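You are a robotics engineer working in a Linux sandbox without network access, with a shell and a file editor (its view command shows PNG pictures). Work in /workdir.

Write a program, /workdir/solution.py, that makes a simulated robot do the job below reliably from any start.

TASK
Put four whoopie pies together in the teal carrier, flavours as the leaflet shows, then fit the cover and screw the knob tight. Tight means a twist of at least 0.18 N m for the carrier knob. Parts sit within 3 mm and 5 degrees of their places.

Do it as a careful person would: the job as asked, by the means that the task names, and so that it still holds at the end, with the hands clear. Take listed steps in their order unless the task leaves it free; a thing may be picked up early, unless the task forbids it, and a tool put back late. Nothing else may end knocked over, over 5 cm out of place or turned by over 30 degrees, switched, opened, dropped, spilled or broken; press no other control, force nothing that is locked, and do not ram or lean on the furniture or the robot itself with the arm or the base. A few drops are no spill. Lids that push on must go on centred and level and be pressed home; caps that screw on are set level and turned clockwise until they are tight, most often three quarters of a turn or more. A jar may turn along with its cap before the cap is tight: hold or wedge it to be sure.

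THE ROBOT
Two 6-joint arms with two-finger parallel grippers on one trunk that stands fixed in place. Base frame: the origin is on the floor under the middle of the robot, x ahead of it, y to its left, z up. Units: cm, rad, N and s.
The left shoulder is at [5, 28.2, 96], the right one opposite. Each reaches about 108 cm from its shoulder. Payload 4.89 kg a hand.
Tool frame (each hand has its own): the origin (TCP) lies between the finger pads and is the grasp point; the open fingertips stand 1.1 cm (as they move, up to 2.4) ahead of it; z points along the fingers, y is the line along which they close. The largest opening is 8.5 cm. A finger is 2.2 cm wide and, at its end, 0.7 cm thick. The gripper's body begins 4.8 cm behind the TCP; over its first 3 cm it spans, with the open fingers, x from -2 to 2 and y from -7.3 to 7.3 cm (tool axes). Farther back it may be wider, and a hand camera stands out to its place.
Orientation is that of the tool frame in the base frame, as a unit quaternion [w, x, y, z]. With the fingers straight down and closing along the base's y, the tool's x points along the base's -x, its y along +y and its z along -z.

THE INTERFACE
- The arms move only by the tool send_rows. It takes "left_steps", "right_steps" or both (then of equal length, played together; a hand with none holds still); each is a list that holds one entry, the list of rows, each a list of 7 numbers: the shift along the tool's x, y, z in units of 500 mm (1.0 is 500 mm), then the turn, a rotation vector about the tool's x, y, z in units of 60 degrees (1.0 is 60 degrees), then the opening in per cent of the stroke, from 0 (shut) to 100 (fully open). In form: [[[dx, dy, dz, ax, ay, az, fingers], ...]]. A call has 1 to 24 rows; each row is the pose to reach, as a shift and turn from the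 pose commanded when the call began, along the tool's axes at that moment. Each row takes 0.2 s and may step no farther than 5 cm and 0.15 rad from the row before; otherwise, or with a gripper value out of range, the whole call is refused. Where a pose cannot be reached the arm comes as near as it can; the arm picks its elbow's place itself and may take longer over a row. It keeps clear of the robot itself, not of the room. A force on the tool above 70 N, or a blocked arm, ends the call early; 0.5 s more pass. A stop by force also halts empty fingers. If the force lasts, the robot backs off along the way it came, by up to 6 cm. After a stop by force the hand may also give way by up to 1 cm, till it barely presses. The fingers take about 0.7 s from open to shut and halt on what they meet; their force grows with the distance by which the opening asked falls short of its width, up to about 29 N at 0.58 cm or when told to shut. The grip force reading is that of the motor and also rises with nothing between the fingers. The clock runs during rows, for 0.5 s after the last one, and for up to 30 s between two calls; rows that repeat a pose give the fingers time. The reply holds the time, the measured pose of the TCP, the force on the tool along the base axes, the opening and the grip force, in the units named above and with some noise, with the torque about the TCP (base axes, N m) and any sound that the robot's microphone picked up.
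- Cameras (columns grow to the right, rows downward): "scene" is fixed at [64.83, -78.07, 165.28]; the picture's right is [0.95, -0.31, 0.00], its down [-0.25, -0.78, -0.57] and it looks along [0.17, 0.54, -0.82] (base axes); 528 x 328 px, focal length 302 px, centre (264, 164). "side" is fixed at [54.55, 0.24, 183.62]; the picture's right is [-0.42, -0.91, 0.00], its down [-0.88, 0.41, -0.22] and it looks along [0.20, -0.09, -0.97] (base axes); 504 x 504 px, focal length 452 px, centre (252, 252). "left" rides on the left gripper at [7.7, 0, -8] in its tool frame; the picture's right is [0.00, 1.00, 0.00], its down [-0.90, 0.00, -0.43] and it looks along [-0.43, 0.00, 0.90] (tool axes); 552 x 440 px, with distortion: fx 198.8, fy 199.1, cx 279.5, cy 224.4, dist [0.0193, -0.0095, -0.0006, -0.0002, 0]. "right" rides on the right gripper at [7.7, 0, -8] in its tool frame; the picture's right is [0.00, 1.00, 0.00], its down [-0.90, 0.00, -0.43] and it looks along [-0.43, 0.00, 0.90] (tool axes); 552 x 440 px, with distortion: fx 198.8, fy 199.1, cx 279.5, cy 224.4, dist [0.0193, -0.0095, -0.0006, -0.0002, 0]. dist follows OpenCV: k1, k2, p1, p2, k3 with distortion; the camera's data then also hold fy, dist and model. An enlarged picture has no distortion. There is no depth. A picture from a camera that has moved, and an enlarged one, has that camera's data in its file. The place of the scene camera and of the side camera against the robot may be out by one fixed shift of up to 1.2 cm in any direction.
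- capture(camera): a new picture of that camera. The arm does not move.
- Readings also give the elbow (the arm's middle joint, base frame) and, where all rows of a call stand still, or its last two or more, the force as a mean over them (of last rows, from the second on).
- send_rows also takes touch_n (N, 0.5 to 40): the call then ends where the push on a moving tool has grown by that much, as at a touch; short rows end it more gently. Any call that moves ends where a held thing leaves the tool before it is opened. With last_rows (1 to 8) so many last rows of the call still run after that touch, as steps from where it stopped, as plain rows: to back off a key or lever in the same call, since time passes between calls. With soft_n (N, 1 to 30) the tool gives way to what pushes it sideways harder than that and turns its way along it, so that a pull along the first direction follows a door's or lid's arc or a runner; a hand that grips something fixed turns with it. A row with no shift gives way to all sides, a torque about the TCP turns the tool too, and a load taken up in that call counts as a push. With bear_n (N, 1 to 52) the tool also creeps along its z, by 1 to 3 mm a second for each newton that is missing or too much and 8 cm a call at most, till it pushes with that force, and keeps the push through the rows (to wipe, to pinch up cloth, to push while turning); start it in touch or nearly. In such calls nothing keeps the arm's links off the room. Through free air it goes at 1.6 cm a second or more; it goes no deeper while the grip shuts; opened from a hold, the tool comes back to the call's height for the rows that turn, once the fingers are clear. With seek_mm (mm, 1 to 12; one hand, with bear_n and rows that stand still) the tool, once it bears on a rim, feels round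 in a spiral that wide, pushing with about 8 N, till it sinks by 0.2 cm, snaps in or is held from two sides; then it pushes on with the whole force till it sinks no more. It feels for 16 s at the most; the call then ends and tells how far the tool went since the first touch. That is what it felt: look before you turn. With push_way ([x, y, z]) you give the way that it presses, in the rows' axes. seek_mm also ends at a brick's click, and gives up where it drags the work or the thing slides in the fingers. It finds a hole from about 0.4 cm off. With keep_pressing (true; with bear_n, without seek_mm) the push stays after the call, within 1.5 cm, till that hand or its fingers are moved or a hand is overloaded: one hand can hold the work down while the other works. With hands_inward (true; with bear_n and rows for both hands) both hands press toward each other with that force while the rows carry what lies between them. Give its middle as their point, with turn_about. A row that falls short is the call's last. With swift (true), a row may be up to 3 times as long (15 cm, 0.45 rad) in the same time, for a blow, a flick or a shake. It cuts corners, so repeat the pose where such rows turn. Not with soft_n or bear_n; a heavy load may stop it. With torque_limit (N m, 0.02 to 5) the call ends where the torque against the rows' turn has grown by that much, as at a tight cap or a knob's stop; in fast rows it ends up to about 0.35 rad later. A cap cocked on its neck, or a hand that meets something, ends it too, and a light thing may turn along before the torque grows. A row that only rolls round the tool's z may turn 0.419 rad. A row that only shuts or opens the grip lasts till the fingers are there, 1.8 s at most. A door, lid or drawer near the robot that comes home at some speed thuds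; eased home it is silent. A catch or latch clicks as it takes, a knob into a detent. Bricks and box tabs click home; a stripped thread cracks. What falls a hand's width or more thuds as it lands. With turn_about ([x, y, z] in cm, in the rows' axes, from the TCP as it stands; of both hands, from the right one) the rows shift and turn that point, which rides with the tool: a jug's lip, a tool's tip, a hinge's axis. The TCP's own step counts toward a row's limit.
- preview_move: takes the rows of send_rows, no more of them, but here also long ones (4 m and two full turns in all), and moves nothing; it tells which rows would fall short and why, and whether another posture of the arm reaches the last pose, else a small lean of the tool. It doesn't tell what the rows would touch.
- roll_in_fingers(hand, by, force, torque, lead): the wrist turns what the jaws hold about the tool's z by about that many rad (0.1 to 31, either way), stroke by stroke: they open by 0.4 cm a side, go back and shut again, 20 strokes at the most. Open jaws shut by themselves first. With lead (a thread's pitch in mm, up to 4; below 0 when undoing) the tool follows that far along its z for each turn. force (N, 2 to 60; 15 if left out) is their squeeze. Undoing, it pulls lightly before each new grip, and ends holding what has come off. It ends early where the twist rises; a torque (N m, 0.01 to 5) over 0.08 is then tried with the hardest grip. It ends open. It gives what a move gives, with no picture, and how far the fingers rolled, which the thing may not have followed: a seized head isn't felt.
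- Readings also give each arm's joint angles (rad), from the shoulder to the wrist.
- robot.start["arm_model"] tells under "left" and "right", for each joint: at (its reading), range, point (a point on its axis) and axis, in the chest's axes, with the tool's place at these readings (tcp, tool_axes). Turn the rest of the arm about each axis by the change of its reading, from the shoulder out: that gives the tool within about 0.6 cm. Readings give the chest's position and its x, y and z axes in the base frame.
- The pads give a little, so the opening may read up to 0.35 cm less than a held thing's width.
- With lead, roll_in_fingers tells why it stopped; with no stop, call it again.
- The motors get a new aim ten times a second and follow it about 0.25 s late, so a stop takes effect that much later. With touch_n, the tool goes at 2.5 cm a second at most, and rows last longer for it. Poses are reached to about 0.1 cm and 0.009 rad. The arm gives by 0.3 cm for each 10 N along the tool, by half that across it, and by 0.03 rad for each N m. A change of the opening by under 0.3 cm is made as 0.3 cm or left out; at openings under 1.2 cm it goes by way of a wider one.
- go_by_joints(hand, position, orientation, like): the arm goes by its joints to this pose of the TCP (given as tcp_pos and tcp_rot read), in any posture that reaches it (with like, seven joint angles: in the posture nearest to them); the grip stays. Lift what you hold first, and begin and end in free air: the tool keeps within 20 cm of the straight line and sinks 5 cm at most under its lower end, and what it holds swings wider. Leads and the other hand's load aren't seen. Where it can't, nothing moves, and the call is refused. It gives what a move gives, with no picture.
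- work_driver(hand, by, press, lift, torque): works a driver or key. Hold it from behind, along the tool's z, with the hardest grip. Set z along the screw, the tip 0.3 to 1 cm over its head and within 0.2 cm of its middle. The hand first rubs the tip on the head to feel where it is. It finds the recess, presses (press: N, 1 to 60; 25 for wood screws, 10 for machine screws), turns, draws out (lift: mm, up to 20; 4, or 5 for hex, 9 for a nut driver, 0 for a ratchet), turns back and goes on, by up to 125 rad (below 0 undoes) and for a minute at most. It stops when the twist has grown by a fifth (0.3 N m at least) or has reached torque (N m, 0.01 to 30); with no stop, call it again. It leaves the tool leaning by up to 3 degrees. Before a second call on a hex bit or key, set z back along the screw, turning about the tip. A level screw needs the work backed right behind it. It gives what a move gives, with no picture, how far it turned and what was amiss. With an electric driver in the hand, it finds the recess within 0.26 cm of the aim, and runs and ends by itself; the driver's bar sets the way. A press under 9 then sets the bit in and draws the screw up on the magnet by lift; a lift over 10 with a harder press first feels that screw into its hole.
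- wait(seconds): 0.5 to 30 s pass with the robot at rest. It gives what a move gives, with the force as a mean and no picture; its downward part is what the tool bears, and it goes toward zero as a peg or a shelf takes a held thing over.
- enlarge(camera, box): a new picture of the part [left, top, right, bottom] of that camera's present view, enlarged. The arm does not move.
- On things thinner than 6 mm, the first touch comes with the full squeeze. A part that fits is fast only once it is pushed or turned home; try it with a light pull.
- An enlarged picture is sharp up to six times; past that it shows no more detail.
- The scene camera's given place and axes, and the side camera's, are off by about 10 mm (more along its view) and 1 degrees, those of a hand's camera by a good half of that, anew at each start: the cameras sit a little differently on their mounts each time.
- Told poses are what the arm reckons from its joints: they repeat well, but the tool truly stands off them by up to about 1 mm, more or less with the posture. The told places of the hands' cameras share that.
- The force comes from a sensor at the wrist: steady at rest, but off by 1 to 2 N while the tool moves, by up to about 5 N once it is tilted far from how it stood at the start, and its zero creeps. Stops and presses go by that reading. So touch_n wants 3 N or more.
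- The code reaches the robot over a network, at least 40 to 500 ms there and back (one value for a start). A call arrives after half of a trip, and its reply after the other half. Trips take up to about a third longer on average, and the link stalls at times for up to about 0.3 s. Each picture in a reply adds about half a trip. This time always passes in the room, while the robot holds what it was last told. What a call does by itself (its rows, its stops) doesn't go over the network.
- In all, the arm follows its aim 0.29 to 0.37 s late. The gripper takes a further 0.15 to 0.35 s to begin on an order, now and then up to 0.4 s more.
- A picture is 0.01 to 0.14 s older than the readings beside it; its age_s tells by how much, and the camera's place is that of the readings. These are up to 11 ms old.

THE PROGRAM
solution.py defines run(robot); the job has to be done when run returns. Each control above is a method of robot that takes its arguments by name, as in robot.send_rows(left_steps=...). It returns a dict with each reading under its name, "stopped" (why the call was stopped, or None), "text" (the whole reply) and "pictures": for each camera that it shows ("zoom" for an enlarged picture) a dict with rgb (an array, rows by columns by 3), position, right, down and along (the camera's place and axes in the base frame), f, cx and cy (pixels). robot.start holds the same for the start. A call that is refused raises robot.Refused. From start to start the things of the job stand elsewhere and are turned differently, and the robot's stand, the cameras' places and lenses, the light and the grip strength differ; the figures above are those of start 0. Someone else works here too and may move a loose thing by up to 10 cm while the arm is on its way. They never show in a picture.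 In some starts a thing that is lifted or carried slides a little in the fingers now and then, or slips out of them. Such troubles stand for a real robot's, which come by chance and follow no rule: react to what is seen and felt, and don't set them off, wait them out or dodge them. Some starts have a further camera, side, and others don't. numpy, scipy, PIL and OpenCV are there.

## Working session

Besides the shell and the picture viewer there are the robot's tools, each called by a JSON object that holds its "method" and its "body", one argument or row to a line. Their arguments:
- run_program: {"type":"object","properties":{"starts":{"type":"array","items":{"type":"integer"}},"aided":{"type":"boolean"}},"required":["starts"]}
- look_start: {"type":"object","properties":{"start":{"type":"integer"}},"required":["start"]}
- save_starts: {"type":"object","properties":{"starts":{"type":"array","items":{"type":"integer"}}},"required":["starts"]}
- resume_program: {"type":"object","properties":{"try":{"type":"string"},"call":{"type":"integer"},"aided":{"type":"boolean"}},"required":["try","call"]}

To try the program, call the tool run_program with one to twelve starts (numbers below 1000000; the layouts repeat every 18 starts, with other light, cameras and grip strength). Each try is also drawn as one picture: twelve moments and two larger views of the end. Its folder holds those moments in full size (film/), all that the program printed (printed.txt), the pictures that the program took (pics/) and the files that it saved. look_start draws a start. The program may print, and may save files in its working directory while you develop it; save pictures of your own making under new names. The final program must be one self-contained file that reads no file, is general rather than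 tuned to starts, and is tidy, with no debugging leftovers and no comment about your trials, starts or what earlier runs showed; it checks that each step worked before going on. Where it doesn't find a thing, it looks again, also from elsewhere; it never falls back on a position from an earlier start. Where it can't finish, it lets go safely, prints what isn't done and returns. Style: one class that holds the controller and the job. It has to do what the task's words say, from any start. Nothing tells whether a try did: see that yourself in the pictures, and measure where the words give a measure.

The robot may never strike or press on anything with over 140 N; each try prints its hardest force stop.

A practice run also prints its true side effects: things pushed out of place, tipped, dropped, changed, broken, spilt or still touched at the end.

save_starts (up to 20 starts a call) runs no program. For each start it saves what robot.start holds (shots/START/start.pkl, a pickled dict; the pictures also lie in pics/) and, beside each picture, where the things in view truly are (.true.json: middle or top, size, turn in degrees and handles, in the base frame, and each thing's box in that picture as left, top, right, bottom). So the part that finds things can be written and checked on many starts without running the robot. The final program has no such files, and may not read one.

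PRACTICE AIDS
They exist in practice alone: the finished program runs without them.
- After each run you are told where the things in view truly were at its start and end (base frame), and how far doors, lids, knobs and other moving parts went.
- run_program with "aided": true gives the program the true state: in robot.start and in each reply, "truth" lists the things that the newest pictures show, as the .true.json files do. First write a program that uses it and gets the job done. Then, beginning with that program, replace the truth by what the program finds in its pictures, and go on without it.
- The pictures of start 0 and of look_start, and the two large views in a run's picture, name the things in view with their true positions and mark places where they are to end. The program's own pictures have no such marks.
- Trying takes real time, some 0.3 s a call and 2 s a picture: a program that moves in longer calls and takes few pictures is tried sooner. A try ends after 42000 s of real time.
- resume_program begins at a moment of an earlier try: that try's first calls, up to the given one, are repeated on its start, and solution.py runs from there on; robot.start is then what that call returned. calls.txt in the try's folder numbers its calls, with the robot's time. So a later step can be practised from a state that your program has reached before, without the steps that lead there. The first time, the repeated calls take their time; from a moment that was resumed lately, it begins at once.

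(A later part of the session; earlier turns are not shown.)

```bash
cd /workdir && wc -l sol.py && sed -n 1,420p sol.py
```

```text
1144 sol.py
"""Put four whoopie pies together in the teal carrier, fit the cover and screw the knob tight.

Every thing in this job is round, so each is found the same way: a ring filter on a top view of a
hand camera's picture proposes it, and a fit of its outline measures it. The right hand assembles;
the left hand brings it the parts that it cannot reach. Lengths are in cm, angles in degrees, and
heights count from the table top. A thing's place is the middle of its underside.
"""
from types import SimpleNamespace as Record

import cv2
import numpy as np
from scipy.optimize import least_squares
from scipy.spatial.transform import Rotation

# The leaflet's pies: bearing of the well from the post (0 is ahead, 90 left), cake, filling.
PIES = [(-135, 'red velvet', 'white'), (45, 'vanilla', 'strawberry'),
        (-45, 'chocolate', 'mint'), (135, 'chocolate', 'white')]
LAYERS = ('bottom', 'filling', 'top')

# Colours as log(red / green), log(blue / green). Marshmallow and the knob are white.
COLOURS = {'white': (0.02, -0.04), 'strawberry': (0.4, 0.12), 'mint': (-0.29, -0.23),
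           'chocolate': (0.37, -0.18), 'vanilla': (0.24, -0.59), 'red velvet': (1.08, -0.04),
           'teal': (-0.5, 0.0)}
CAKES = ('chocolate', 'vanilla', 'red velvet')
DOME = np.array([(2.55, 0.0), (2.71, 0.15), (2.71, 0.62), (2.5, 1.07), (2.0, 1.47), (1.25, 1.72)])

# outlines: profiles (radius, height) that a camera may see; waist: height of the ring that shows
# best; tips: height of the fingertips in the grip; wide, shut: openings to approach and to hold.
# Cake and cream dent easily, so they are held with only 1 to 2 N.
KINDS = {
    'bottom': Record(colours=CAKES, outlines=[DOME * (1, -1) + (0, 1.8)], radius=2.7, waist=1.4,
                     height=1.8, tips=0.9, wide=6.4, shut=5.0),
    'top': Record(colours=CAKES, outlines=[DOME], radius=2.7, waist=0.4,
                  height=1.8, tips=0.2, wide=6.4, shut=5.0),
    'filling': Record(colours=('white', 'strawberry', 'mint'),
                      outlines=[np.array([(2.41, 0.1), (2.41, 1.2)]), np.array([(2.38, 1.22)])],
                      radius=2.45, waist=1.1, height=1.3, tips=0.25, wide=5.8, shut=4.55),
    'knob': Record(colours=('white',),
                   outlines=[np.array([(1.05, 0.0), (1.7, 1.5), (1.7, 2.7), (1.4, 3.0)]),
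                             np.array([(1.65, 2.7), (1.4, 3.0)])],
                   radius=1.7, waist=2.5, height=3.0, tips=1.6, wide=4.8, shut=2.8),
    'cover': Record(colours=('teal',),
                    outlines=[np.array([(1.9, 6.3), (1.9, 7.8)]), np.array([(1.9, 7.8)])],
                    radius=1.9, waist=7.6, height=7.8, tips=6.55, wide=5.4, shut=3.0),
    'carrier': Record(colours=('teal',),
                      outlines=[np.array([(10.5, 0.0), (10.5, 0.6), (9.5, 1.4)])],
                      radius=10.5, waist=0.4, height=2.0),
}
TRAY, TRAY_RIM = 0.4, 1.1
PLATE, DECK, WELL_RIM, STUD_TOP = 0.6, 1.4, 2.0, 9.6
WELL_OFFSET, WELL_RADIUS, POST_RADIUS = 6.0, 3.0, 0.6
COVER_RADIUS, COVER_WALL = 10.0, 6.3
KNOB_LOOSE, KNOB_HOME, THREAD_PITCH_MM = 9.1, 8.4, 1.25
CLEAR = STUD_TOP + 1.0
PLACE_TOLERANCE = 0.22
TWIST = 0.3
TOUCH, FIRM_GRIP = 3.0, 8.0

SIDES = {'left': 1, 'right': -1}
SHOULDER = np.array([6.0, 42.0, 96.0])
WRIST_OFFSET, WRIST_LINK, WRIST_TO_TCP, MAX_STRETCH = 13.4, 10.0, 24.2, 80.3
STROKE = 8.5
UP = np.array([0.0, 0.0, 1.0])


def facing(yaw, lean=0.0):
    """Fingers down, leaning away from the camera's side, then turned about the vertical."""
    turn = Rotation.from_euler('yz', [-lean, yaw], degrees=True)
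    return turn.as_matrix() @ np.diag([-1.0, 1.0, -1.0])


def heading(degrees):
    """Level unit vectors for bearings."""
    angle = np.radians(degrees)
    return np.stack([np.cos(angle), np.sin(angle), np.zeros_like(angle)], -1)


def apart(a, b):
    """Level distance between points."""
    return np.linalg.norm((np.asarray(a) - b)[..., :2], axis=-1)


def at_height(point, height):
    return np.array([point[0], point[1], height])


def fingertip(gap):
    """How far the fingertips stand ahead of the TCP at this opening."""
    return np.interp(gap, [3.2, 4.4, 5.0, 6.4, 8.5], [2.35, 2.2, 2.1, 1.79, 1.1])


def finger_points(gap, side, margin=0.0):
    """Points on one finger and its links, in the tool frame."""
    points = []
    for back in np.linspace(-margin, 7.0, 12):
        half = np.interp(back, [3.8, 5.0], [1.1, 2.0]) + margin
        thick = np.interp(back, [0.0, 1.2, 3.8, 7.0], [0.7, 0.9, 1.9, 3.2]) + margin
        points += [(x, side * (gap / 2 + y), fingertip(gap) - back)
                   for x in (-half, 0.0, half) for y in (-margin, thick / 2, thick)]
    return np.array(points)


def hand_points(gap):
    """Points on the fingers, and on the undersides of the gripper's body and camera."""
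    body = [(x, y, -4.8) for x in np.linspace(-2, 2, 5) for y in np.linspace(-7.3, 7.3, 15)]
    camera = [(x, y, -7.0) for x in np.linspace(-4, 10, 15) for y in np.linspace(-4, 4, 9)]
    return np.vstack([finger_points(gap, 1), finger_points(gap, -1), body, camera])


def project(view, points):
    local = (points - view.pos) @ view.axes
    return view.centre + view.f * local[..., :2] / np.maximum(local[..., 2:], 0.01)


def unproject(view, pixels, height):
    """Where the rays through these pixels reach that height."""
    flat = (pixels - view.centre) / view.f
    rays = np.concatenate([flat, np.ones_like(flat[..., :1])], -1) @ view.axes.T
    return view.pos + rays * np.expand_dims((height - view.pos[2]) / rays[..., 2], -1)


def outline_misses(view, edge, pos):
    """How far each edge point lies outside the outline of a round thing at pos."""
    return apart(unproject(view, edge.pixels, pos[2] + edge.rings[:, 1]), pos) - edge.rings[:, 0]


def sample(image, pixels):
    pixels = np.clip(pixels, -9, 9999).astype(np.float32)
    return cv2.remap(image, pixels[..., 0], pixels[..., 1], cv2.INTER_LINEAR)


def colour_name(tone):
    return min(COLOURS, key=lambda name: np.linalg.norm(tone[:2] - COLOURS[name]))


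class WhoopiePieJob:
    """The controller of both arms and the job that they do."""

    def __init__(self, robot):
        self.robot = robot
        self.state = dict(robot.start)
        self.gap = {hand: STROKE for hand in SIDES}
        self.table = {hand: 0.0 for hand in SIDES}
        self.mount = {hand: np.zeros(6) for hand in SIDES}
        self.calibrated = set()
        self.lens = {hand: self.read_lens(hand) for hand in SIDES}
        self.paper = {}
        self.carrier = None
        self.carrier_yaw = 0.0
        self.stacks = [[] for _ in PIES]
        self.trim = np.zeros((len(PIES), 3))
        self.covered = False
        self.tight = False
        self.loose = []
        self.held = None
        self.dropped = False
        self.relay_spot = None

    # ---------------------------------------------------------------- motion

    def pose(self, hand):
        w, x, y, z = self.state[hand + '_tcp_rot']
        pos = np.array(self.state[hand + '_tcp_pos']) - self.table[hand] * UP
        return pos, Rotation.from_quat([x, y, z, w]).as_matrix()

    def shoulder(self, hand):
        return SHOULDER * (1, SIDES[hand], 1) - self.table[hand] * UP

    def reaches(self, hand, pos, rot):
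        wrist = pos - WRIST_TO_TCP * rot[:, 2] - self.shoulder(hand)
        swing = (np.arctan2(wrist[1], wrist[0])
                 + SIDES[hand] * np.arcsin(min(1.0, WRIST_OFFSET / apart(wrist, 0))))
        across = np.array([-np.sin(swing), np.cos(swing), 0.0])
        link = np.cross(rot[:, 2], across)
        arm = wrist - (wrist @ across) * across - WRIST_LINK * link / np.linalg.norm(link)
        return np.linalg.norm(arm) < MAX_STRETCH

    def send(self, hand, rows, **options):
        """Play rows of shift (cm) and turn (rad) in the tool's axes. Returns why they stopped."""
        opening = 100.0 * self.gap[hand] / STROKE
        units = np.repeat([50.0, np.pi / 3], 3)
        steps = [[*(row / units).tolist(), opening] for row in rows]
        self.state.update(self.robot.send_rows(**{hand + '_steps': [steps]}, **options))
        return self.state['stopped']

    def move(self, hand, pos, rot=None, step=4.0, **options):
        """Go straight to a pose. False if the hand was stopped, fell short or lost its load."""
        rot = self.pose(hand)[1] if rot is None else rot
        for attempt in range(12):
            here, axes = self.pose(hand)
            way = np.r_[axes.T @ (pos - here), Rotation.from_matrix(axes.T @ rot).as_rotvec()]
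            shift, turn = np.linalg.norm(way[:3]), np.linalg.norm(way[3:])
            if shift < (0.12 if attempt else 0.02) and turn < 0.015:
                return True
            count = int(max(shift / step, turn / 0.14)) + 1
            rows = [way * min(1.0, k / count) for k in range(1, min(count + 2, 24) + 1)]
            stopped = self.send(hand, rows, **options)
            if stopped and 'left the tool' not in stopped:
                return False
            if stopped and self.held and not self.keeps_load():
                return False
            if not stopped and attempt > 1 and np.linalg.norm(self.pose(hand)[0] - here) < 0.03:
                return False
        return False

    def lower(self, hand, pos, step=0.5, force=TOUCH):
        """Go down to a point, but stop at the first touch."""
        return self.move(hand, pos, step=step, touch_n=force)

    def rise(self, hand, height=CLEAR + 2.6):
        pos = self.pose(hand)[0]
        return pos[2] > height - 0.2 or self.move(hand, at_height(pos, height), step=2.0)

    def set_gap(self, hand, gap):
        """Open or shut the fingers, and wait until they have come to rest."""
        self.gap[hand] = gap
        for _ in range(6):
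            stopped = self.send(hand, [np.zeros(6)] * 3)
            before = self.state[hand + '_finger_gap']
            self.state.update(self.robot.wait(seconds=0.5))
            now = self.state[hand + '_finger_gap']
            there = abs(now - gap) < 0.3 or self.state[hand + '_grip_force'] > FIRM_GRIP
            if there and not stopped and abs(now - before) < 0.1:
                return

    def squeezes(self, hand):
        """Whether the fingers press on something. A light grip shows only in a mean of readings."""
        forces = [self.state[hand + '_grip_force']]
        while len(forces) < 5 and np.mean(forces) < 1.0:
            self.state.update(self.robot.wait(seconds=0.5))
            forces.append(self.state[hand + '_grip_force'])
        return np.mean(forces) > 0.4

    def park(self, hand):
        spot = np.array([62.0, 40.0 * SIDES[hand], 22.0])
        if apart(self.pose(hand)[0], spot) > 2.0:
            self.rise(hand)
            self.move(hand, spot, facing(0), step=4.8)

    def travel(self, hand, pos, rot):
        """Go to a pose above the work, with the other hand out of the way."""
        self.park('left' if hand == 'right' else 'right')
        return self.rise(hand, min(pos[2], CLEAR + 2.6)) and self.move(hand, pos, rot)

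    def go_near(self, hand, pos, rot):
        """Travel to a viewpoint, or as near to it as the arm reaches."""
        back = at_height(self.shoulder(hand) - pos, 0.0)
        for _ in range(80):
            if self.reaches(hand, pos, rot):
                break
            pos = pos + back / np.linalg.norm(back)
        if not self.travel(hand, pos, rot):
            raise RuntimeError(f'the {hand} hand cannot get to a viewpoint')

    # -------------------------------------------------------------- pictures

    def read_lens(self, hand):
        """The hand camera's plain picture, with its pose in the tool frame."""
        picture = self.robot.start['pictures'][hand]
        tcp, rot = self.pose(hand)
        axes = np.column_stack([picture[name] for name in ('right', 'down', 'along')])
        return Record(pos=rot.T @ (picture['position'] - tcp), axes=rot.T @ axes, f=picture['f'],
                      centre=np.array([picture['cx'], picture['cy']]),
                      size=np.array(picture['rgb'].shape[1::-1]))

    def look(self, hand, middle, half):
        """An enlarged picture of what lies within half cm of a point, and of the hand's load."""
        tcp, rot = self.pose(hand)
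        lens = self.lens[hand]
        points = middle + half * heading(np.arange(0, 360, 20))
        if self.held:
            load = tcp + rot @ self.held.offset + KINDS[self.held.kind].waist * UP
            points = np.vstack([points, load + 4.0 * heading(np.arange(0, 360, 45))])
        pixels = project(lens, (points - tcp) @ rot)
        low = np.clip(pixels.min(0), 0, lens.size - 100)
        high = np.clip(pixels.max(0), low + 100, lens.size)
        reply = self.robot.enlarge(camera=hand, box=[int(v) for v in (*low, *high)])
        picture = reply['pictures']['zoom']
        rgb = cv2.GaussianBlur(picture['rgb'].astype(np.float32), (0, 0), 0.9)
        log = np.log(rgb + 4.0)
        view = Record(
            hand=hand, middle=middle, half=half, rgb=rgb, f=picture['f'],
            tone=np.dstack([log[..., 0] - log[..., 1], log[..., 2] - log[..., 1], log.mean(2)]),
            centre=np.array([picture['cx'], picture['cy']]), told_pos=np.array(picture['position']),
            told_axes=np.column_stack([picture[name] for name in ('right', 'down', 'along')]),
            free=np.ones(rgb.shape[:2], np.float32))
        self.seat_camera(view, self.mount[hand])
        margin = 0.12 if hand in self.calibrated else 0.5
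        for side in (1, -1):
            finger = finger_points(self.state[hand + '_finger_gap'], side, margin)
            self.blank(view, tcp + finger @ rot.T)
        return view

    def seat_camera(self, view, mount):
        """Correct a view's told camera pose by how the camera sits on its mount."""
        view.pos = view.told_pos + view.told_axes @ mount[:3] - self.table[view.hand] * UP
        view.axes = view.told_axes @ Rotation.from_rotvec(mount[3:]).as_matrix()

    @staticmethod
    def blank(view, points):
        """Mark the part of a view that these points hide."""
        pixels = np.clip(project(view, points), -5000, 5000)
        cv2.fillConvexPoly(view.free, cv2.convexHull(np.int32(np.round(pixels))), 0.0)

    def blank_part(self, view, kind, pos):
        shape = KINDS[kind]
        ring = pos + (shape.radius + 0.1) * heading(np.arange(0, 360, 15))
        low = COVER_WALL if kind == 'cover' else 0.0
        self.blank(view, np.vstack([ring + low * UP, ring + shape.height * UP]))

    @staticmethod
    def top_view(view, middle, half, height, scale=6):
        """The level plane at a height as the camera saw it: points, tones, and which are seen."""
        ticks = np.arange(-half, half, 1 / scale)
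        grid = np.dstack([*np.meshgrid(middle[0] + ticks, middle[1] + ticks, indexing='ij'),
                          np.full((len(ticks),) * 2, float(height))])
        pixels = project(view, grid)
        blur = max(0.5, 0.5 * view.f / (view.pos[2] - height) / scale)
        seen = cv2.erode(np.float32(sample(view.free, pixels) > 0.99), np.ones((3, 3)))
        return grid, sample(cv2.GaussianBlur(view.tone, (0, 0), blur), pixels), seen

    def ring_scores(self, view, middle, half, height, radius, scale=6):
        """For each point of a level plane: the share of a ring around it that shows as an edge."""
        grid, tone, seen = self.top_view(view, middle, half + radius, height, scale)
        along, across = np.gradient(tone * np.float32([1, 1, 0.4]), axis=(0, 1))
        weight = seen / ((along ** 2 + across ** 2).sum(-1) + 0.015 ** 2)
        edge = ((along + 1j * across) ** 2).sum(-1) * weight
        ticks = np.arange(-int((radius + 0.6) * scale), int((radius + 0.6) * scale) + 1) / scale
        spokes = ticks[:, None] + 1j * ticks
        ring = np.exp(-0.5 * ((abs(spokes) - radius) / 0.2) ** 2)
        kernel = ring / ring.sum() * np.exp(2j * np.angle(spokes))

        def correlate(image, mask):
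            return cv2.filter2D(np.float32(image), -1, np.float32(mask),
                                borderType=cv2.BORDER_CONSTANT)

        score = correlate(edge.real, kernel.real) + correlate(edge.imag, kernel.imag)
        return grid, score / np.maximum(correlate(seen, abs(kernel)), 0.5)

    def rings(self, view, middle, half, height, radius):
        """Centres and colours of the rings of this size in a view, the clearest first."""
        grid, score = self.ring_scores(view, middle, half, height, radius)
        peaks = (score == cv2.dilate(score, np.ones((13, 13)))) & (score > 0.38)
        found = []
        for centre in grid[peaks][np.argsort(-score[peaks])][:30]:
            inside = centre + max(0.7 * radius, radius - 1.0) * heading(np.arange(0, 360, 10))
            pixels = project(view, inside[None])
            tones = sample(view.tone, pixels)[sample(view.free, pixels) > 0.99]
            if len(tones) > 8:
                found.append((centre, colour_name(np.median(tones, 0))))
        return found

    @staticmethod
    def edges(view, profile, pos, span):
        """Edge points within span cm of the outline that a round thing at pos would show."""
        count = 192 if profile[0, 0] > 5 else 96
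        ways = heading(np.arange(count) * 360 / count)
        outward = (ways @ (pos - view.pos))[:, None] + profile[:, 0]
        rings = profile[(outward / (view.pos[2] - pos[2] - profile[:, 1])).argmax(1)]
        outline = pos + ways * rings[:, :1] + UP * rings[:, 1:]
        step = 0.5 * np.linalg.norm(outline - view.pos, axis=1).mean() / view.f
        reach = max(int(span / step), 3) + 4
        offsets = np.arange(-reach, reach + 1) * step
        pixels = project(view, outline[:, None] + offsets[:, None] * ways[:, None])
        seen = (sample(view.free, pixels) > 0.99).all(1)
        if seen.sum() < count / 8:
            return None
        # The first change of hue tells the edge from a shadow's. It is then placed exactly by
        # the part of the colour that the background, however lit, cannot give.
        tone, rgb = sample(view.tone, pixels), sample(view.rgb, pixels)
        inside = np.median(tone[seen, 0], 0)
        other = np.maximum.accumulate(np.linalg.norm(tone[..., :2] - inside[:2], axis=-1), axis=1)
        other = np.minimum(other, 0.2 + 0.45 * np.linalg.norm(inside[:2]))
        change = other[:, 6:] - other[:, :-6] + 0.2 * abs(tone[:, 6:, 2] - tone[:, :-6, 2])
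        rough, rows = change.argmax(1), np.arange(count)
        behind = rgb[rows, np.minimum(rough + 9, len(offsets) - 1)] + 1.0
        behind /= np.linalg.norm(behind, axis=1, keepdims=True)
        slope = rgb[:, 6:] - rgb[:, :-6]
        slope -= 0.88 * (slope @ behind[:, :, None]) * behind[:, None]
        slope = np.linalg.norm(slope, axis=-1)
        near = abs(np.arange(slope.shape[1]) - rough[:, None]) <= 3
        best = (slope * near)[:, 1:-1].argmax(1) + 1
        before, peak, after = (slope[rows, best + k] for k in (-1, 0, 1))
        shift = (after - before) / np.maximum(4 * peak - 2 * (before + after), 1e-3)
        offset = offsets[best + 3] + step * (np.clip(shift, -0.5, 0.5) + 0.8)
        good = seen & (change.max(1) > 0.015) & (rough > 0) & (rough < change.shape[1] - 1)
        if good.sum() < count / 8:
            return None
        return Record(pixels=project(view, (outline + offset[:, None] * ways)[good]),
                      rings=rings[good], seen=seen.sum(), share=seen.mean(),
                      colour=colour_name(inside))

    def trace(self, view, kind, guess, fixed=False, spans=(0.6, 0.35, 0.2)):
        """Fit a thing's outline near a guess, at the guess's height if fixed. None if it is not there."""
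        free = 2 if fixed else 3
        fits = []
        for profile in KINDS[kind].outlines:
            pos = np.array(guess, float)
            for span in spans:
                found = self.edges(view, profile, pos, span)
                if found is None:
                    break

                def misses(values):
                    return outline_misses(view, found, np.r_[values, guess[free:]])

                pos[:free] = least_squares(misses, pos[:free], loss='cauchy', f_scale=span / 5).x
                if np.linalg.norm(pos - guess) > 5.0:
                    break
            else:
                quality = (abs(misses(pos[:free])) < 0.1).sum() / found.seen
                fits.append(Record(kind=kind, colour=found.colour, pos=pos, quality=quality,
                                   share=found.share, edge=found, view=view))
        fits = [fit for fit in fits if fit.quality > 0.5]
        return next((fit for fit in fits if all(fit.quality > other.quality - 0.08 for other in fits)), None)

    def paper_map(self, view, middle, half):
        """Points of the tray's floor, which of them are seen, and which show bare baking paper."""
        grid, tone, seen = self.top_view(view, middle, half, TRAY, 4)
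        warmer = cv2.medianBlur(tone[..., 0] - tone[..., 1], 5) - self.paper[view.hand]
```

```bash
cd /workdir && sed -n 420,800p sol.py
```

```text
        warmer = cv2.medianBlur(tone[..., 0] - tone[..., 1], 5) - self.paper[view.hand]
        return grid, seen > 0.5, (warmer > -0.06) & (warmer < 0.1) & (seen > 0.5)

    # -------------------------------------------------------- finding things

    def on_carrier(self, pos):
        return self.carrier is not None and apart(pos, self.carrier) < 10.0

    def support(self, kind, pos):
        """The height of the surface that a thing seen at pos most likely rests on."""
        if kind == 'carrier':
            return 0.0
        if not self.on_carrier(pos):
            return TRAY if pos[2] > 0.12 or kind == 'knob' else 0.0
        if kind == 'cover':
            return PLATE
        levels = [DECK] + [PLATE + COVER_WALL] * self.covered
        for well, stack in enumerate(self.stacks):
            if apart(pos, self.well(well)) < 3.0:
                levels += [layer.level + KINDS[layer.kind].height for layer in stack]
        return min(levels, key=lambda level: abs(level - pos[2]))

    def misfit(self, fit):
        """How far a sighted thing seems to float over, or sink into, what it rests on."""
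        return abs(fit.pos[2] - self.support(fit.kind, fit.pos))

    def scan(self, view, kinds=tuple(KINDS)):
        """All things of these kinds that a view shows."""
        searches = [(('carrier',), 0.4, 10.5), (LAYERS, 1.5, 2.55), (LAYERS, 4.0, 2.55),
                    (('knob',), 2.9, 1.7), (('cover',), 8.2, 1.9)]
        slack = 1.5 if view.hand in self.calibrated else 3.0
        found = []
        for group, height, radius in searches:
            group = [kind for kind in group if kind in kinds]
            for centre, colour in self.rings(view, view.middle, view.half, height, radius) if group else []:
                fits = [self.trace(view, kind, centre - KINDS[kind].waist * UP)
                        for kind in group if colour in KINDS[kind].colours]
                fits = [fit for fit in fits if fit and fit.colour == colour and fit.share > 0.4
                        and fit.quality > (0.55 if fit.kind == 'carrier' else 0.72)]
                fit = min(fits, key=self.misfit, default=None)
                if fit and self.misfit(fit) < slack and not any(self.same(fit, old) for old in found):
                    found.append(fit)
        return found

    @staticmethod
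    def same(a, b, within=1.8):
        alike = a.kind == b.kind or {a.kind, b.kind} == {'bottom', 'top'}
        return alike and a.colour == b.colour and apart(a.pos, b.pos) < within

    def group(self, views, kinds=tuple(KINDS), within=1.8):
        """Sightings of the things that two or more views agree on, the nearest sighting first."""
        sightings = [fit for view in views for fit in self.scan(view, kinds)]
        groups = []
        for fit in sorted(sightings, key=lambda fit: np.linalg.norm(fit.pos - fit.view.pos)):
            match = next((group for group in groups if self.same(fit, group[0], within)), None)
            if match:
                match.append(fit)
            else:
                groups.append([fit])
        return [group for group in groups if len(group) > 1]

    def merge(self, fits):
        """One sighting out of several: it lies where their rays meet, which tells bottom from top."""
        first, options = fits[0], []
        for kind in ('bottom', 'top') if first.colour in CAKES else (first.kind,):
            waist = KINDS[kind].waist * UP
            weights, targets = [], []
            for fit in fits:
                point = fit.pos + KINDS[fit.kind].waist * UP
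                refit = self.trace(fit.view, kind, point - waist) if kind != fit.kind else None
                point = refit.pos + waist if refit else point
                distance = np.linalg.norm(point - fit.view.pos)
                ray = (point - fit.view.pos) / distance
                trust = KINDS[kind].radius / distance
                weights.append((np.eye(3) - (1 - trust) * np.outer(ray, ray)) / distance)
                targets.append(weights[-1] @ point)
            point = np.linalg.lstsq(np.vstack(weights), np.concatenate(targets), rcond=None)[0]
            options.append(Record(kind=kind, colour=first.colour, pos=point - waist, view=first.view))
        return min(options, key=self.misfit)

    def is_fitted(self, fit):
        """Whether a sighting shows the carrier or something that is already in place in it."""
        if fit.kind == 'cover':
            looks_like_well = not all(self.stacks)
            return apart(fit.pos, self.carrier) < 19.0 and (self.covered or looks_like_well)
        return fit.kind == 'carrier' or any(
            stack and stack[-1].colour == fit.colour and apart(fit.pos, self.well(index)) < 1.2
            for index, stack in enumerate(self.stacks))

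    def remember(self, fit, sure):
        """Note a loose part, in place of whatever was thought to lie there."""
        if self.is_fitted(fit):
            return None
        pos, waist = fit.pos, KINDS[fit.kind].waist * UP
        if not self.on_carrier(pos) or self.misfit(fit) < 0.35:
            level = self.support(fit.kind, pos)
            pos = unproject(fit.view, project(fit.view, pos + waist), level + waist[2]) - waist
        part = next((old for old in self.loose if self.same(old, fit)), None)
        if part is None:
            part = Record(colour=fit.colour, sure=False, snags=[])
            self.loose = [old for old in self.loose if apart(old.pos, pos) > 3.0] + [part]
        if sure or not part.sure:
            part.kind, part.pos, part.sure = fit.kind, pos, sure
        return part

    def forget(self, part):
        self.loose = [other for other in self.loose if other is not part]

    def overview(self, hand, attempt=0):
        """Three pictures of a hand's side of the table, each attempt from other places."""
        ahead, shift, height, yaw = ((76, 0, 29, 0), (68, -9, 24, -25), (86, 6, 25, 25))[attempt % 3]
        views = []
        for aside in sorted((8, 26, 44), key=lambda y: abs(y - abs(self.pose(hand)[0][1]))):
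            spot = np.array([ahead, (aside + shift) * SIDES[hand], height], float)
            self.go_near(hand, spot, facing(yaw))
            views.append(self.look(hand, at_height(self.pose(hand)[0], 1.5), 26.0))
            views[-1].half = 38.0
        return views

    def survey(self, attempt, hands=('right', 'left')):
        """Look the table over for loose parts."""
        self.inspect()
        for hand in hands:
            for group in self.group(self.overview(hand, attempt)):
                self.remember(self.merge(group), False)

    def find_table(self):
        """Find the table's height roughly, as the one at which the carrier has its true size."""
        for attempt in range(3):
            self.table = dict.fromkeys(SIDES, max(self.state['right_tcp_pos'][2], 103.0) - 29.0)
            views = self.overview('right', attempt)
            fits = [self.trace(view, 'carrier', centre) for view in views
                    for height in np.arange(-15.0, 15.0, 1.5)
                    for centre, colour in self.rings(view, view.middle, 30.0, height, 10.5)[:1]
                    if colour == 'teal']
            heights = [fit.pos[2] for fit in fits if fit and fit.quality > 0.7 and fit.share > 0.5]
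            if heights:
                self.table = dict.fromkeys(SIDES, self.table['right'] + np.median(heights))
                return views
        raise RuntimeError('the carrier is nowhere to be seen')

    def calibrate(self, hand, marks, views=None):
        """Measure how a hand's camera sits on its mount, from still things seen in many poses."""
        for attempt in range(3):
            views = views if views and not attempt else self.overview(hand, attempt)
            for view in views:
                self.seat_camera(view, self.mount[hand])
            groups = self.group(views, marks)
            if not groups:
                continue
            middle = at_height(np.median([group[0].pos for group in groups], 0), 1.0)
            for yaw, lean, height in ((75, 0, 15), (40, 20, 16), (0, -18, 16), (0, 0, 27), (0, 0, 14),
                                      (-40, 20, 16), (-75, 0, 15)):
                rot = facing(yaw, lean)
                self.go_near(hand, at_height(middle - 14.0 * rot[:, 2], height), rot)
                views.append(self.look(hand, middle, 14.0))
            if self.adjust(hand, views, marks, 3.5) < 0.5 and self.adjust(hand, views, marks, 0.8) < 0.08:
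                self.calibrated.add(hand)
                return views
        raise RuntimeError(f'the {hand} camera could not be calibrated')

    def adjust(self, hand, views, marks, within):
        """Fit the camera's mount and the table's height. Returns how far the views still differ."""
        groups = [group for group in self.group(views, marks, within) if len(group) > 3]
        if not groups:
            return np.inf
        waists = np.array([KINDS[group[0].kind].waist for group in groups])
        values = np.r_[self.mount[hand], np.ravel([group[0].pos for group in groups] + waists[:, None] * UP)]

        def misses(values):
            for view in views:
                self.seat_camera(view, values[:6])
            rows = [outline_misses(fit.view, fit.edge, point - KINDS[fit.kind].waist * UP)
                    for group, point in zip(groups, values[6:].reshape(-1, 3)) for fit in group]
            return np.concatenate(rows + [values[:3] * 0.05, values[3:6] * 3.0])

        values = least_squares(misses, values, loss='soft_l1', f_scale=within / 50, x_scale='jac').x
        errors = abs(misses(values))
        heights = values[8::3]
        if marks == ('carrier',):
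            self.table = dict.fromkeys(SIDES, self.table[hand] + np.median(heights - waists))
        else:
            either = heights[:, None] - TRAY - [KINDS[kind].waist for kind in marks]
            self.table[hand] += np.median([min(row, key=abs) for row in either])
        self.mount[hand] = values[:6]
        for view in views:
            self.seat_camera(view, self.mount[hand])
        return np.percentile(errors, 75)

    def get_bearings(self):
        """Calibrate both hand cameras, and find the carrier, its wells and the parts."""
        for hand, marks in (('right', ('carrier',)), ('left', ('bottom', 'top'))):
            views = self.calibrate(hand, marks, self.find_table() if hand == 'right' else None)
            groups = self.group(views)
            if hand == 'right':
                fits = next(group for group in groups if group[0].kind == 'carrier')
                self.carrier = at_height(fits[0].pos, 0.0)
                self.find_wells(fits, 45.0)
            tints = []
            for group in groups:
                self.remember(self.merge(group), False)
                if group[0].kind in LAYERS:
                    around = at_height(group[0].pos, TRAY) + 3.9 * heading(np.arange(0, 360, 10))
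                    tone = sample(group[0].view.tone, project(group[0].view, around[None]))[0]
                    tints.append(np.median(tone[:, 0] - tone[:, 1]))
            if not tints:
                raise RuntimeError(f'the {hand} hand sees no parts')
            self.paper[hand] = np.median(tints)

    # ----------------------------------------------------------- the carrier

    def well(self, index):
        return self.carrier + WELL_OFFSET * heading(self.carrier_yaw + PIES[index][0])

    def next_seat(self, index):
        """Where the next layer of a pie belongs: between the well's middle and the layer below."""
        stack = self.stacks[index]
        if not stack:
            return self.well(index) + DECK * UP
        below = stack[-1]
        return self.well(index) + below.offset / 2 + (below.level + KINDS[below.kind].height) * UP

    def find_wells(self, fits, within):
        """Measure how the carrier is turned, from its wells or from what stands in them."""
        yaws = self.carrier_yaw + np.arange(-within, within, 0.2)
        total = np.zeros(len(yaws))
        for fit in fits:
            for (bearing, _, _), stack in zip(PIES, self.stacks):
                height, radius, offset = WELL_RIM - 0.2, WELL_RADIUS, np.zeros(3)
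                if stack:
                    shape = KINDS[stack[-1].kind]
                    height, radius, offset = stack[-1].level + shape.waist, shape.radius, stack[-1].offset
                grid, score = self.ring_scores(fit.view, fit.pos, 7.0, fit.pos[2] + height, radius, 10)
                spots = fit.pos + offset + WELL_OFFSET * heading(yaws + bearing)
                total += sample(score, (spots - grid[0, 0])[None, :, 1::-1] * 10)[0]
        weights = np.maximum(total - 0.9 * total.max(), 0) * (abs(yaws - yaws[total.argmax()]) < 5)
        if total.max() < 0.6 * len(fits):
            raise RuntimeError("the carrier's wells cannot be made out")
        self.carrier_yaw = np.average(yaws, weights=weights)

    def sight_carrier(self, view):
        """The carrier's rim in a view: where it was, or else wherever it is now."""
        def rim(guess):
            bare = Record(**{**vars(view), 'free': view.free.copy()})
            for index, stack in enumerate(self.stacks):
                for layer in stack:
                    seat = self.well(index) - self.carrier + layer.level * UP
                    self.blank_part(bare, layer.kind, at_height(guess, 0.0) + seat)
            fit = self.trace(bare, 'carrier', at_height(guess, 0.0))
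            if fit is None or fit.quality < 0.6 or abs(fit.pos[2]) > 0.6:
                return None
            if fit.share < 0.5:
                fit = self.trace(bare, 'carrier', at_height(fit.pos, 0.0), fixed=True) or fit
            fit.view = view
            return fit

        return rim(self.carrier) or next(filter(None, (
            rim(centre) for centre, _ in self.rings(view, self.carrier, 14.0, 0.4, 10.5)[:3])), None)

    def track_carrier(self, view):
        """Refresh the carrier's place from a view. None if it has been moved or does not show."""
        fit = self.sight_carrier(view)
        if fit is None or apart(fit.pos, self.carrier) > 0.4:
            return None
        self.carrier = at_height(fit.pos, 0.0)
        return fit

    def view_carrier(self, yaw=0.0, height=20.0):
        """A picture of the whole carrier from above, with the load blanked."""
        lean = self.held.lean if self.held else 0.0
        if self.held:
            height = max(height, CLEAR + 1.0 + np.linalg.norm(self.held.offset))
        self.go_near('right', at_height(self.carrier + 2.0 * heading(yaw), height), facing(yaw, lean))
        view = self.look('right', self.carrier + DECK * UP, 16.0)
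        if self.held:
            self.blank_part(view, self.held.kind, self.load_pos())
        return view

    def refind_carrier(self):
        """Measure the carrier's place and turn afresh, from several sides."""
        fits = []
        for yaw, height in ((0, 22), (50, 18), (-50, 18), (0, 30), (25, 20), (-25, 20)):
            fit = self.sight_carrier(self.view_carrier(yaw, height))
            if fit:
                self.carrier = at_height(fit.pos, 0.0)
                fits = [old for old in fits if apart(old.pos, fit.pos) < 0.4] + [fit]
            if len(fits) == 3:
                return self.find_wells(fits, 35.0)
        raise RuntimeError('the carrier cannot be found again')

    def measure_layer(self, view, rim, index):
        """How far a pie's upper layer sits off its well's middle. None if it does not lie there."""
        layer = self.stacks[index][-1]
        seat = self.well(index) + (rim.pos[2] + layer.level) * UP
        fit = self.trace(view, layer.kind, seat, fixed=True)
        if fit and fit.colour == layer.colour and fit.quality > 0.7:
            return at_height(fit.pos - seat, 0.0)
        return None

    def sits_right(self, index, tolerance):
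        """Whether a pie's upper layer is centred on its well and on the layer below."""
        *below, layer = self.stacks[index]
        return all(apart(layer.offset, offset) < tolerance
                   for offset in [0.0] + [other.offset for other in below[-1:]])

    def inspect(self, indices=range(len(PIES)), view=None):
        """Check the upper layer of these pies from up to four sides. False if one is not right."""
        doubtful = {index: [] for index in indices if self.stacks[index] and not self.covered}
        views = []
        for yaw in (0, 60, -60, 30):
            views.append(self.view_carrier(yaw) if views or not view else view)
            rim = self.track_carrier(views[-1])
            if rim is None:
                self.refind_carrier()
            for index, offsets in list(doubtful.items()) if rim else []:
                offset = self.measure_layer(views[-1], rim, index)
                if offset is not None:
                    offsets.append(offset)
                    self.stacks[index][-1].offset = np.mean(offsets, 0)
                    if self.sits_right(index, PLACE_TOLERANCE * (1.0 if len(offsets) > 1 else 0.75)):
                        del doubtful[index]
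            if not doubtful:
                return True
        for group in self.group(views, LAYERS):
            self.remember(self.merge(group), False)
        for index in doubtful:
            self.strike_layer(index)
        return False

    def strike_layer(self, index):
        """Count a pie's upper layer as loose again, unless it is merely hidden by a stray part."""
        layer = self.stacks[index][-1]
        pos = self.well(index) + layer.offset + layer.level * UP
        strays = [part for part in self.loose if apart(part.pos, pos) < 5.0]
        if any(part.colour != layer.colour and part.pos[2] > layer.level + 0.6 for part in strays):
            return
        self.stacks[index].pop()
        if not any(part.colour == layer.colour for part in strays):
            self.loose.append(Record(kind=layer.kind, colour=layer.colour, pos=pos, sure=False, snags=[]))

    # ------------------------------------------------------ picking, placing

    def obstacles(self, pos, part=None):
        """Rows of x, y, radius and top height for all that a hand has to keep off at pos."""
        rows = [(*self.carrier[:2], POST_RADIUS, STUD_TOP)]
        if apart(pos, self.carrier) > KINDS['carrier'].radius:
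            rows.append((*self.carrier[:2], KINDS['carrier'].radius, WELL_RIM))
        if self.covered:
            rows.append((*self.carrier[:2], COVER_RADIUS, PLATE + COVER_WALL))
        rows += [(*self.well(index)[:2], 2.8, self.next_seat(index)[2])
                 for index, stack in enumerate(self.stacks)
                 if stack and apart(pos, self.well(index)) > 1.0]
        for other in self.loose:
            shape = KINDS[other.kind]
            if other is part:
                rows += part.snags
                continue
            rows.append((*other.pos[:2], shape.radius, other.pos[2] + shape.height))
            if other.kind == 'cover':
                rows.append((*other.pos[:2], COVER_RADIUS, other.pos[2] + COVER_WALL))
        return np.array(rows)

    @staticmethod
    def grip_point(kind, pos, rot):
        """The TCP's place for holding a part that stands at pos."""
        shape = KINDS[kind]
        corner = max(0.0, 1.1 * abs(rot[2, 0]) - 0.1)
        pads = pos + (shape.tips + corner + 0.5) * UP
        return pads - (fingertip(shape.shut + 0.15) - 0.5) * rot[:, 2]

    @staticmethod
    def hover_height(kind):
        """The height from which the hand looks at a part, as the height of a part in its grip."""
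        return CLEAR + (1.5 if kind == 'knob' else 0.0)

    def stance(self, hand, kind, pos, lean, part=None, rim=()):
        """The orientation at this lean that leaves the hand most room at pos. None if there is none."""
        points = np.vstack([hand_points(KINDS[kind].wide), hand_points(KINDS[kind].shut)])
        rows = self.obstacles(pos, part)
        best, least = None, np.inf
        for yaw in range(-90, 91, 5):
```

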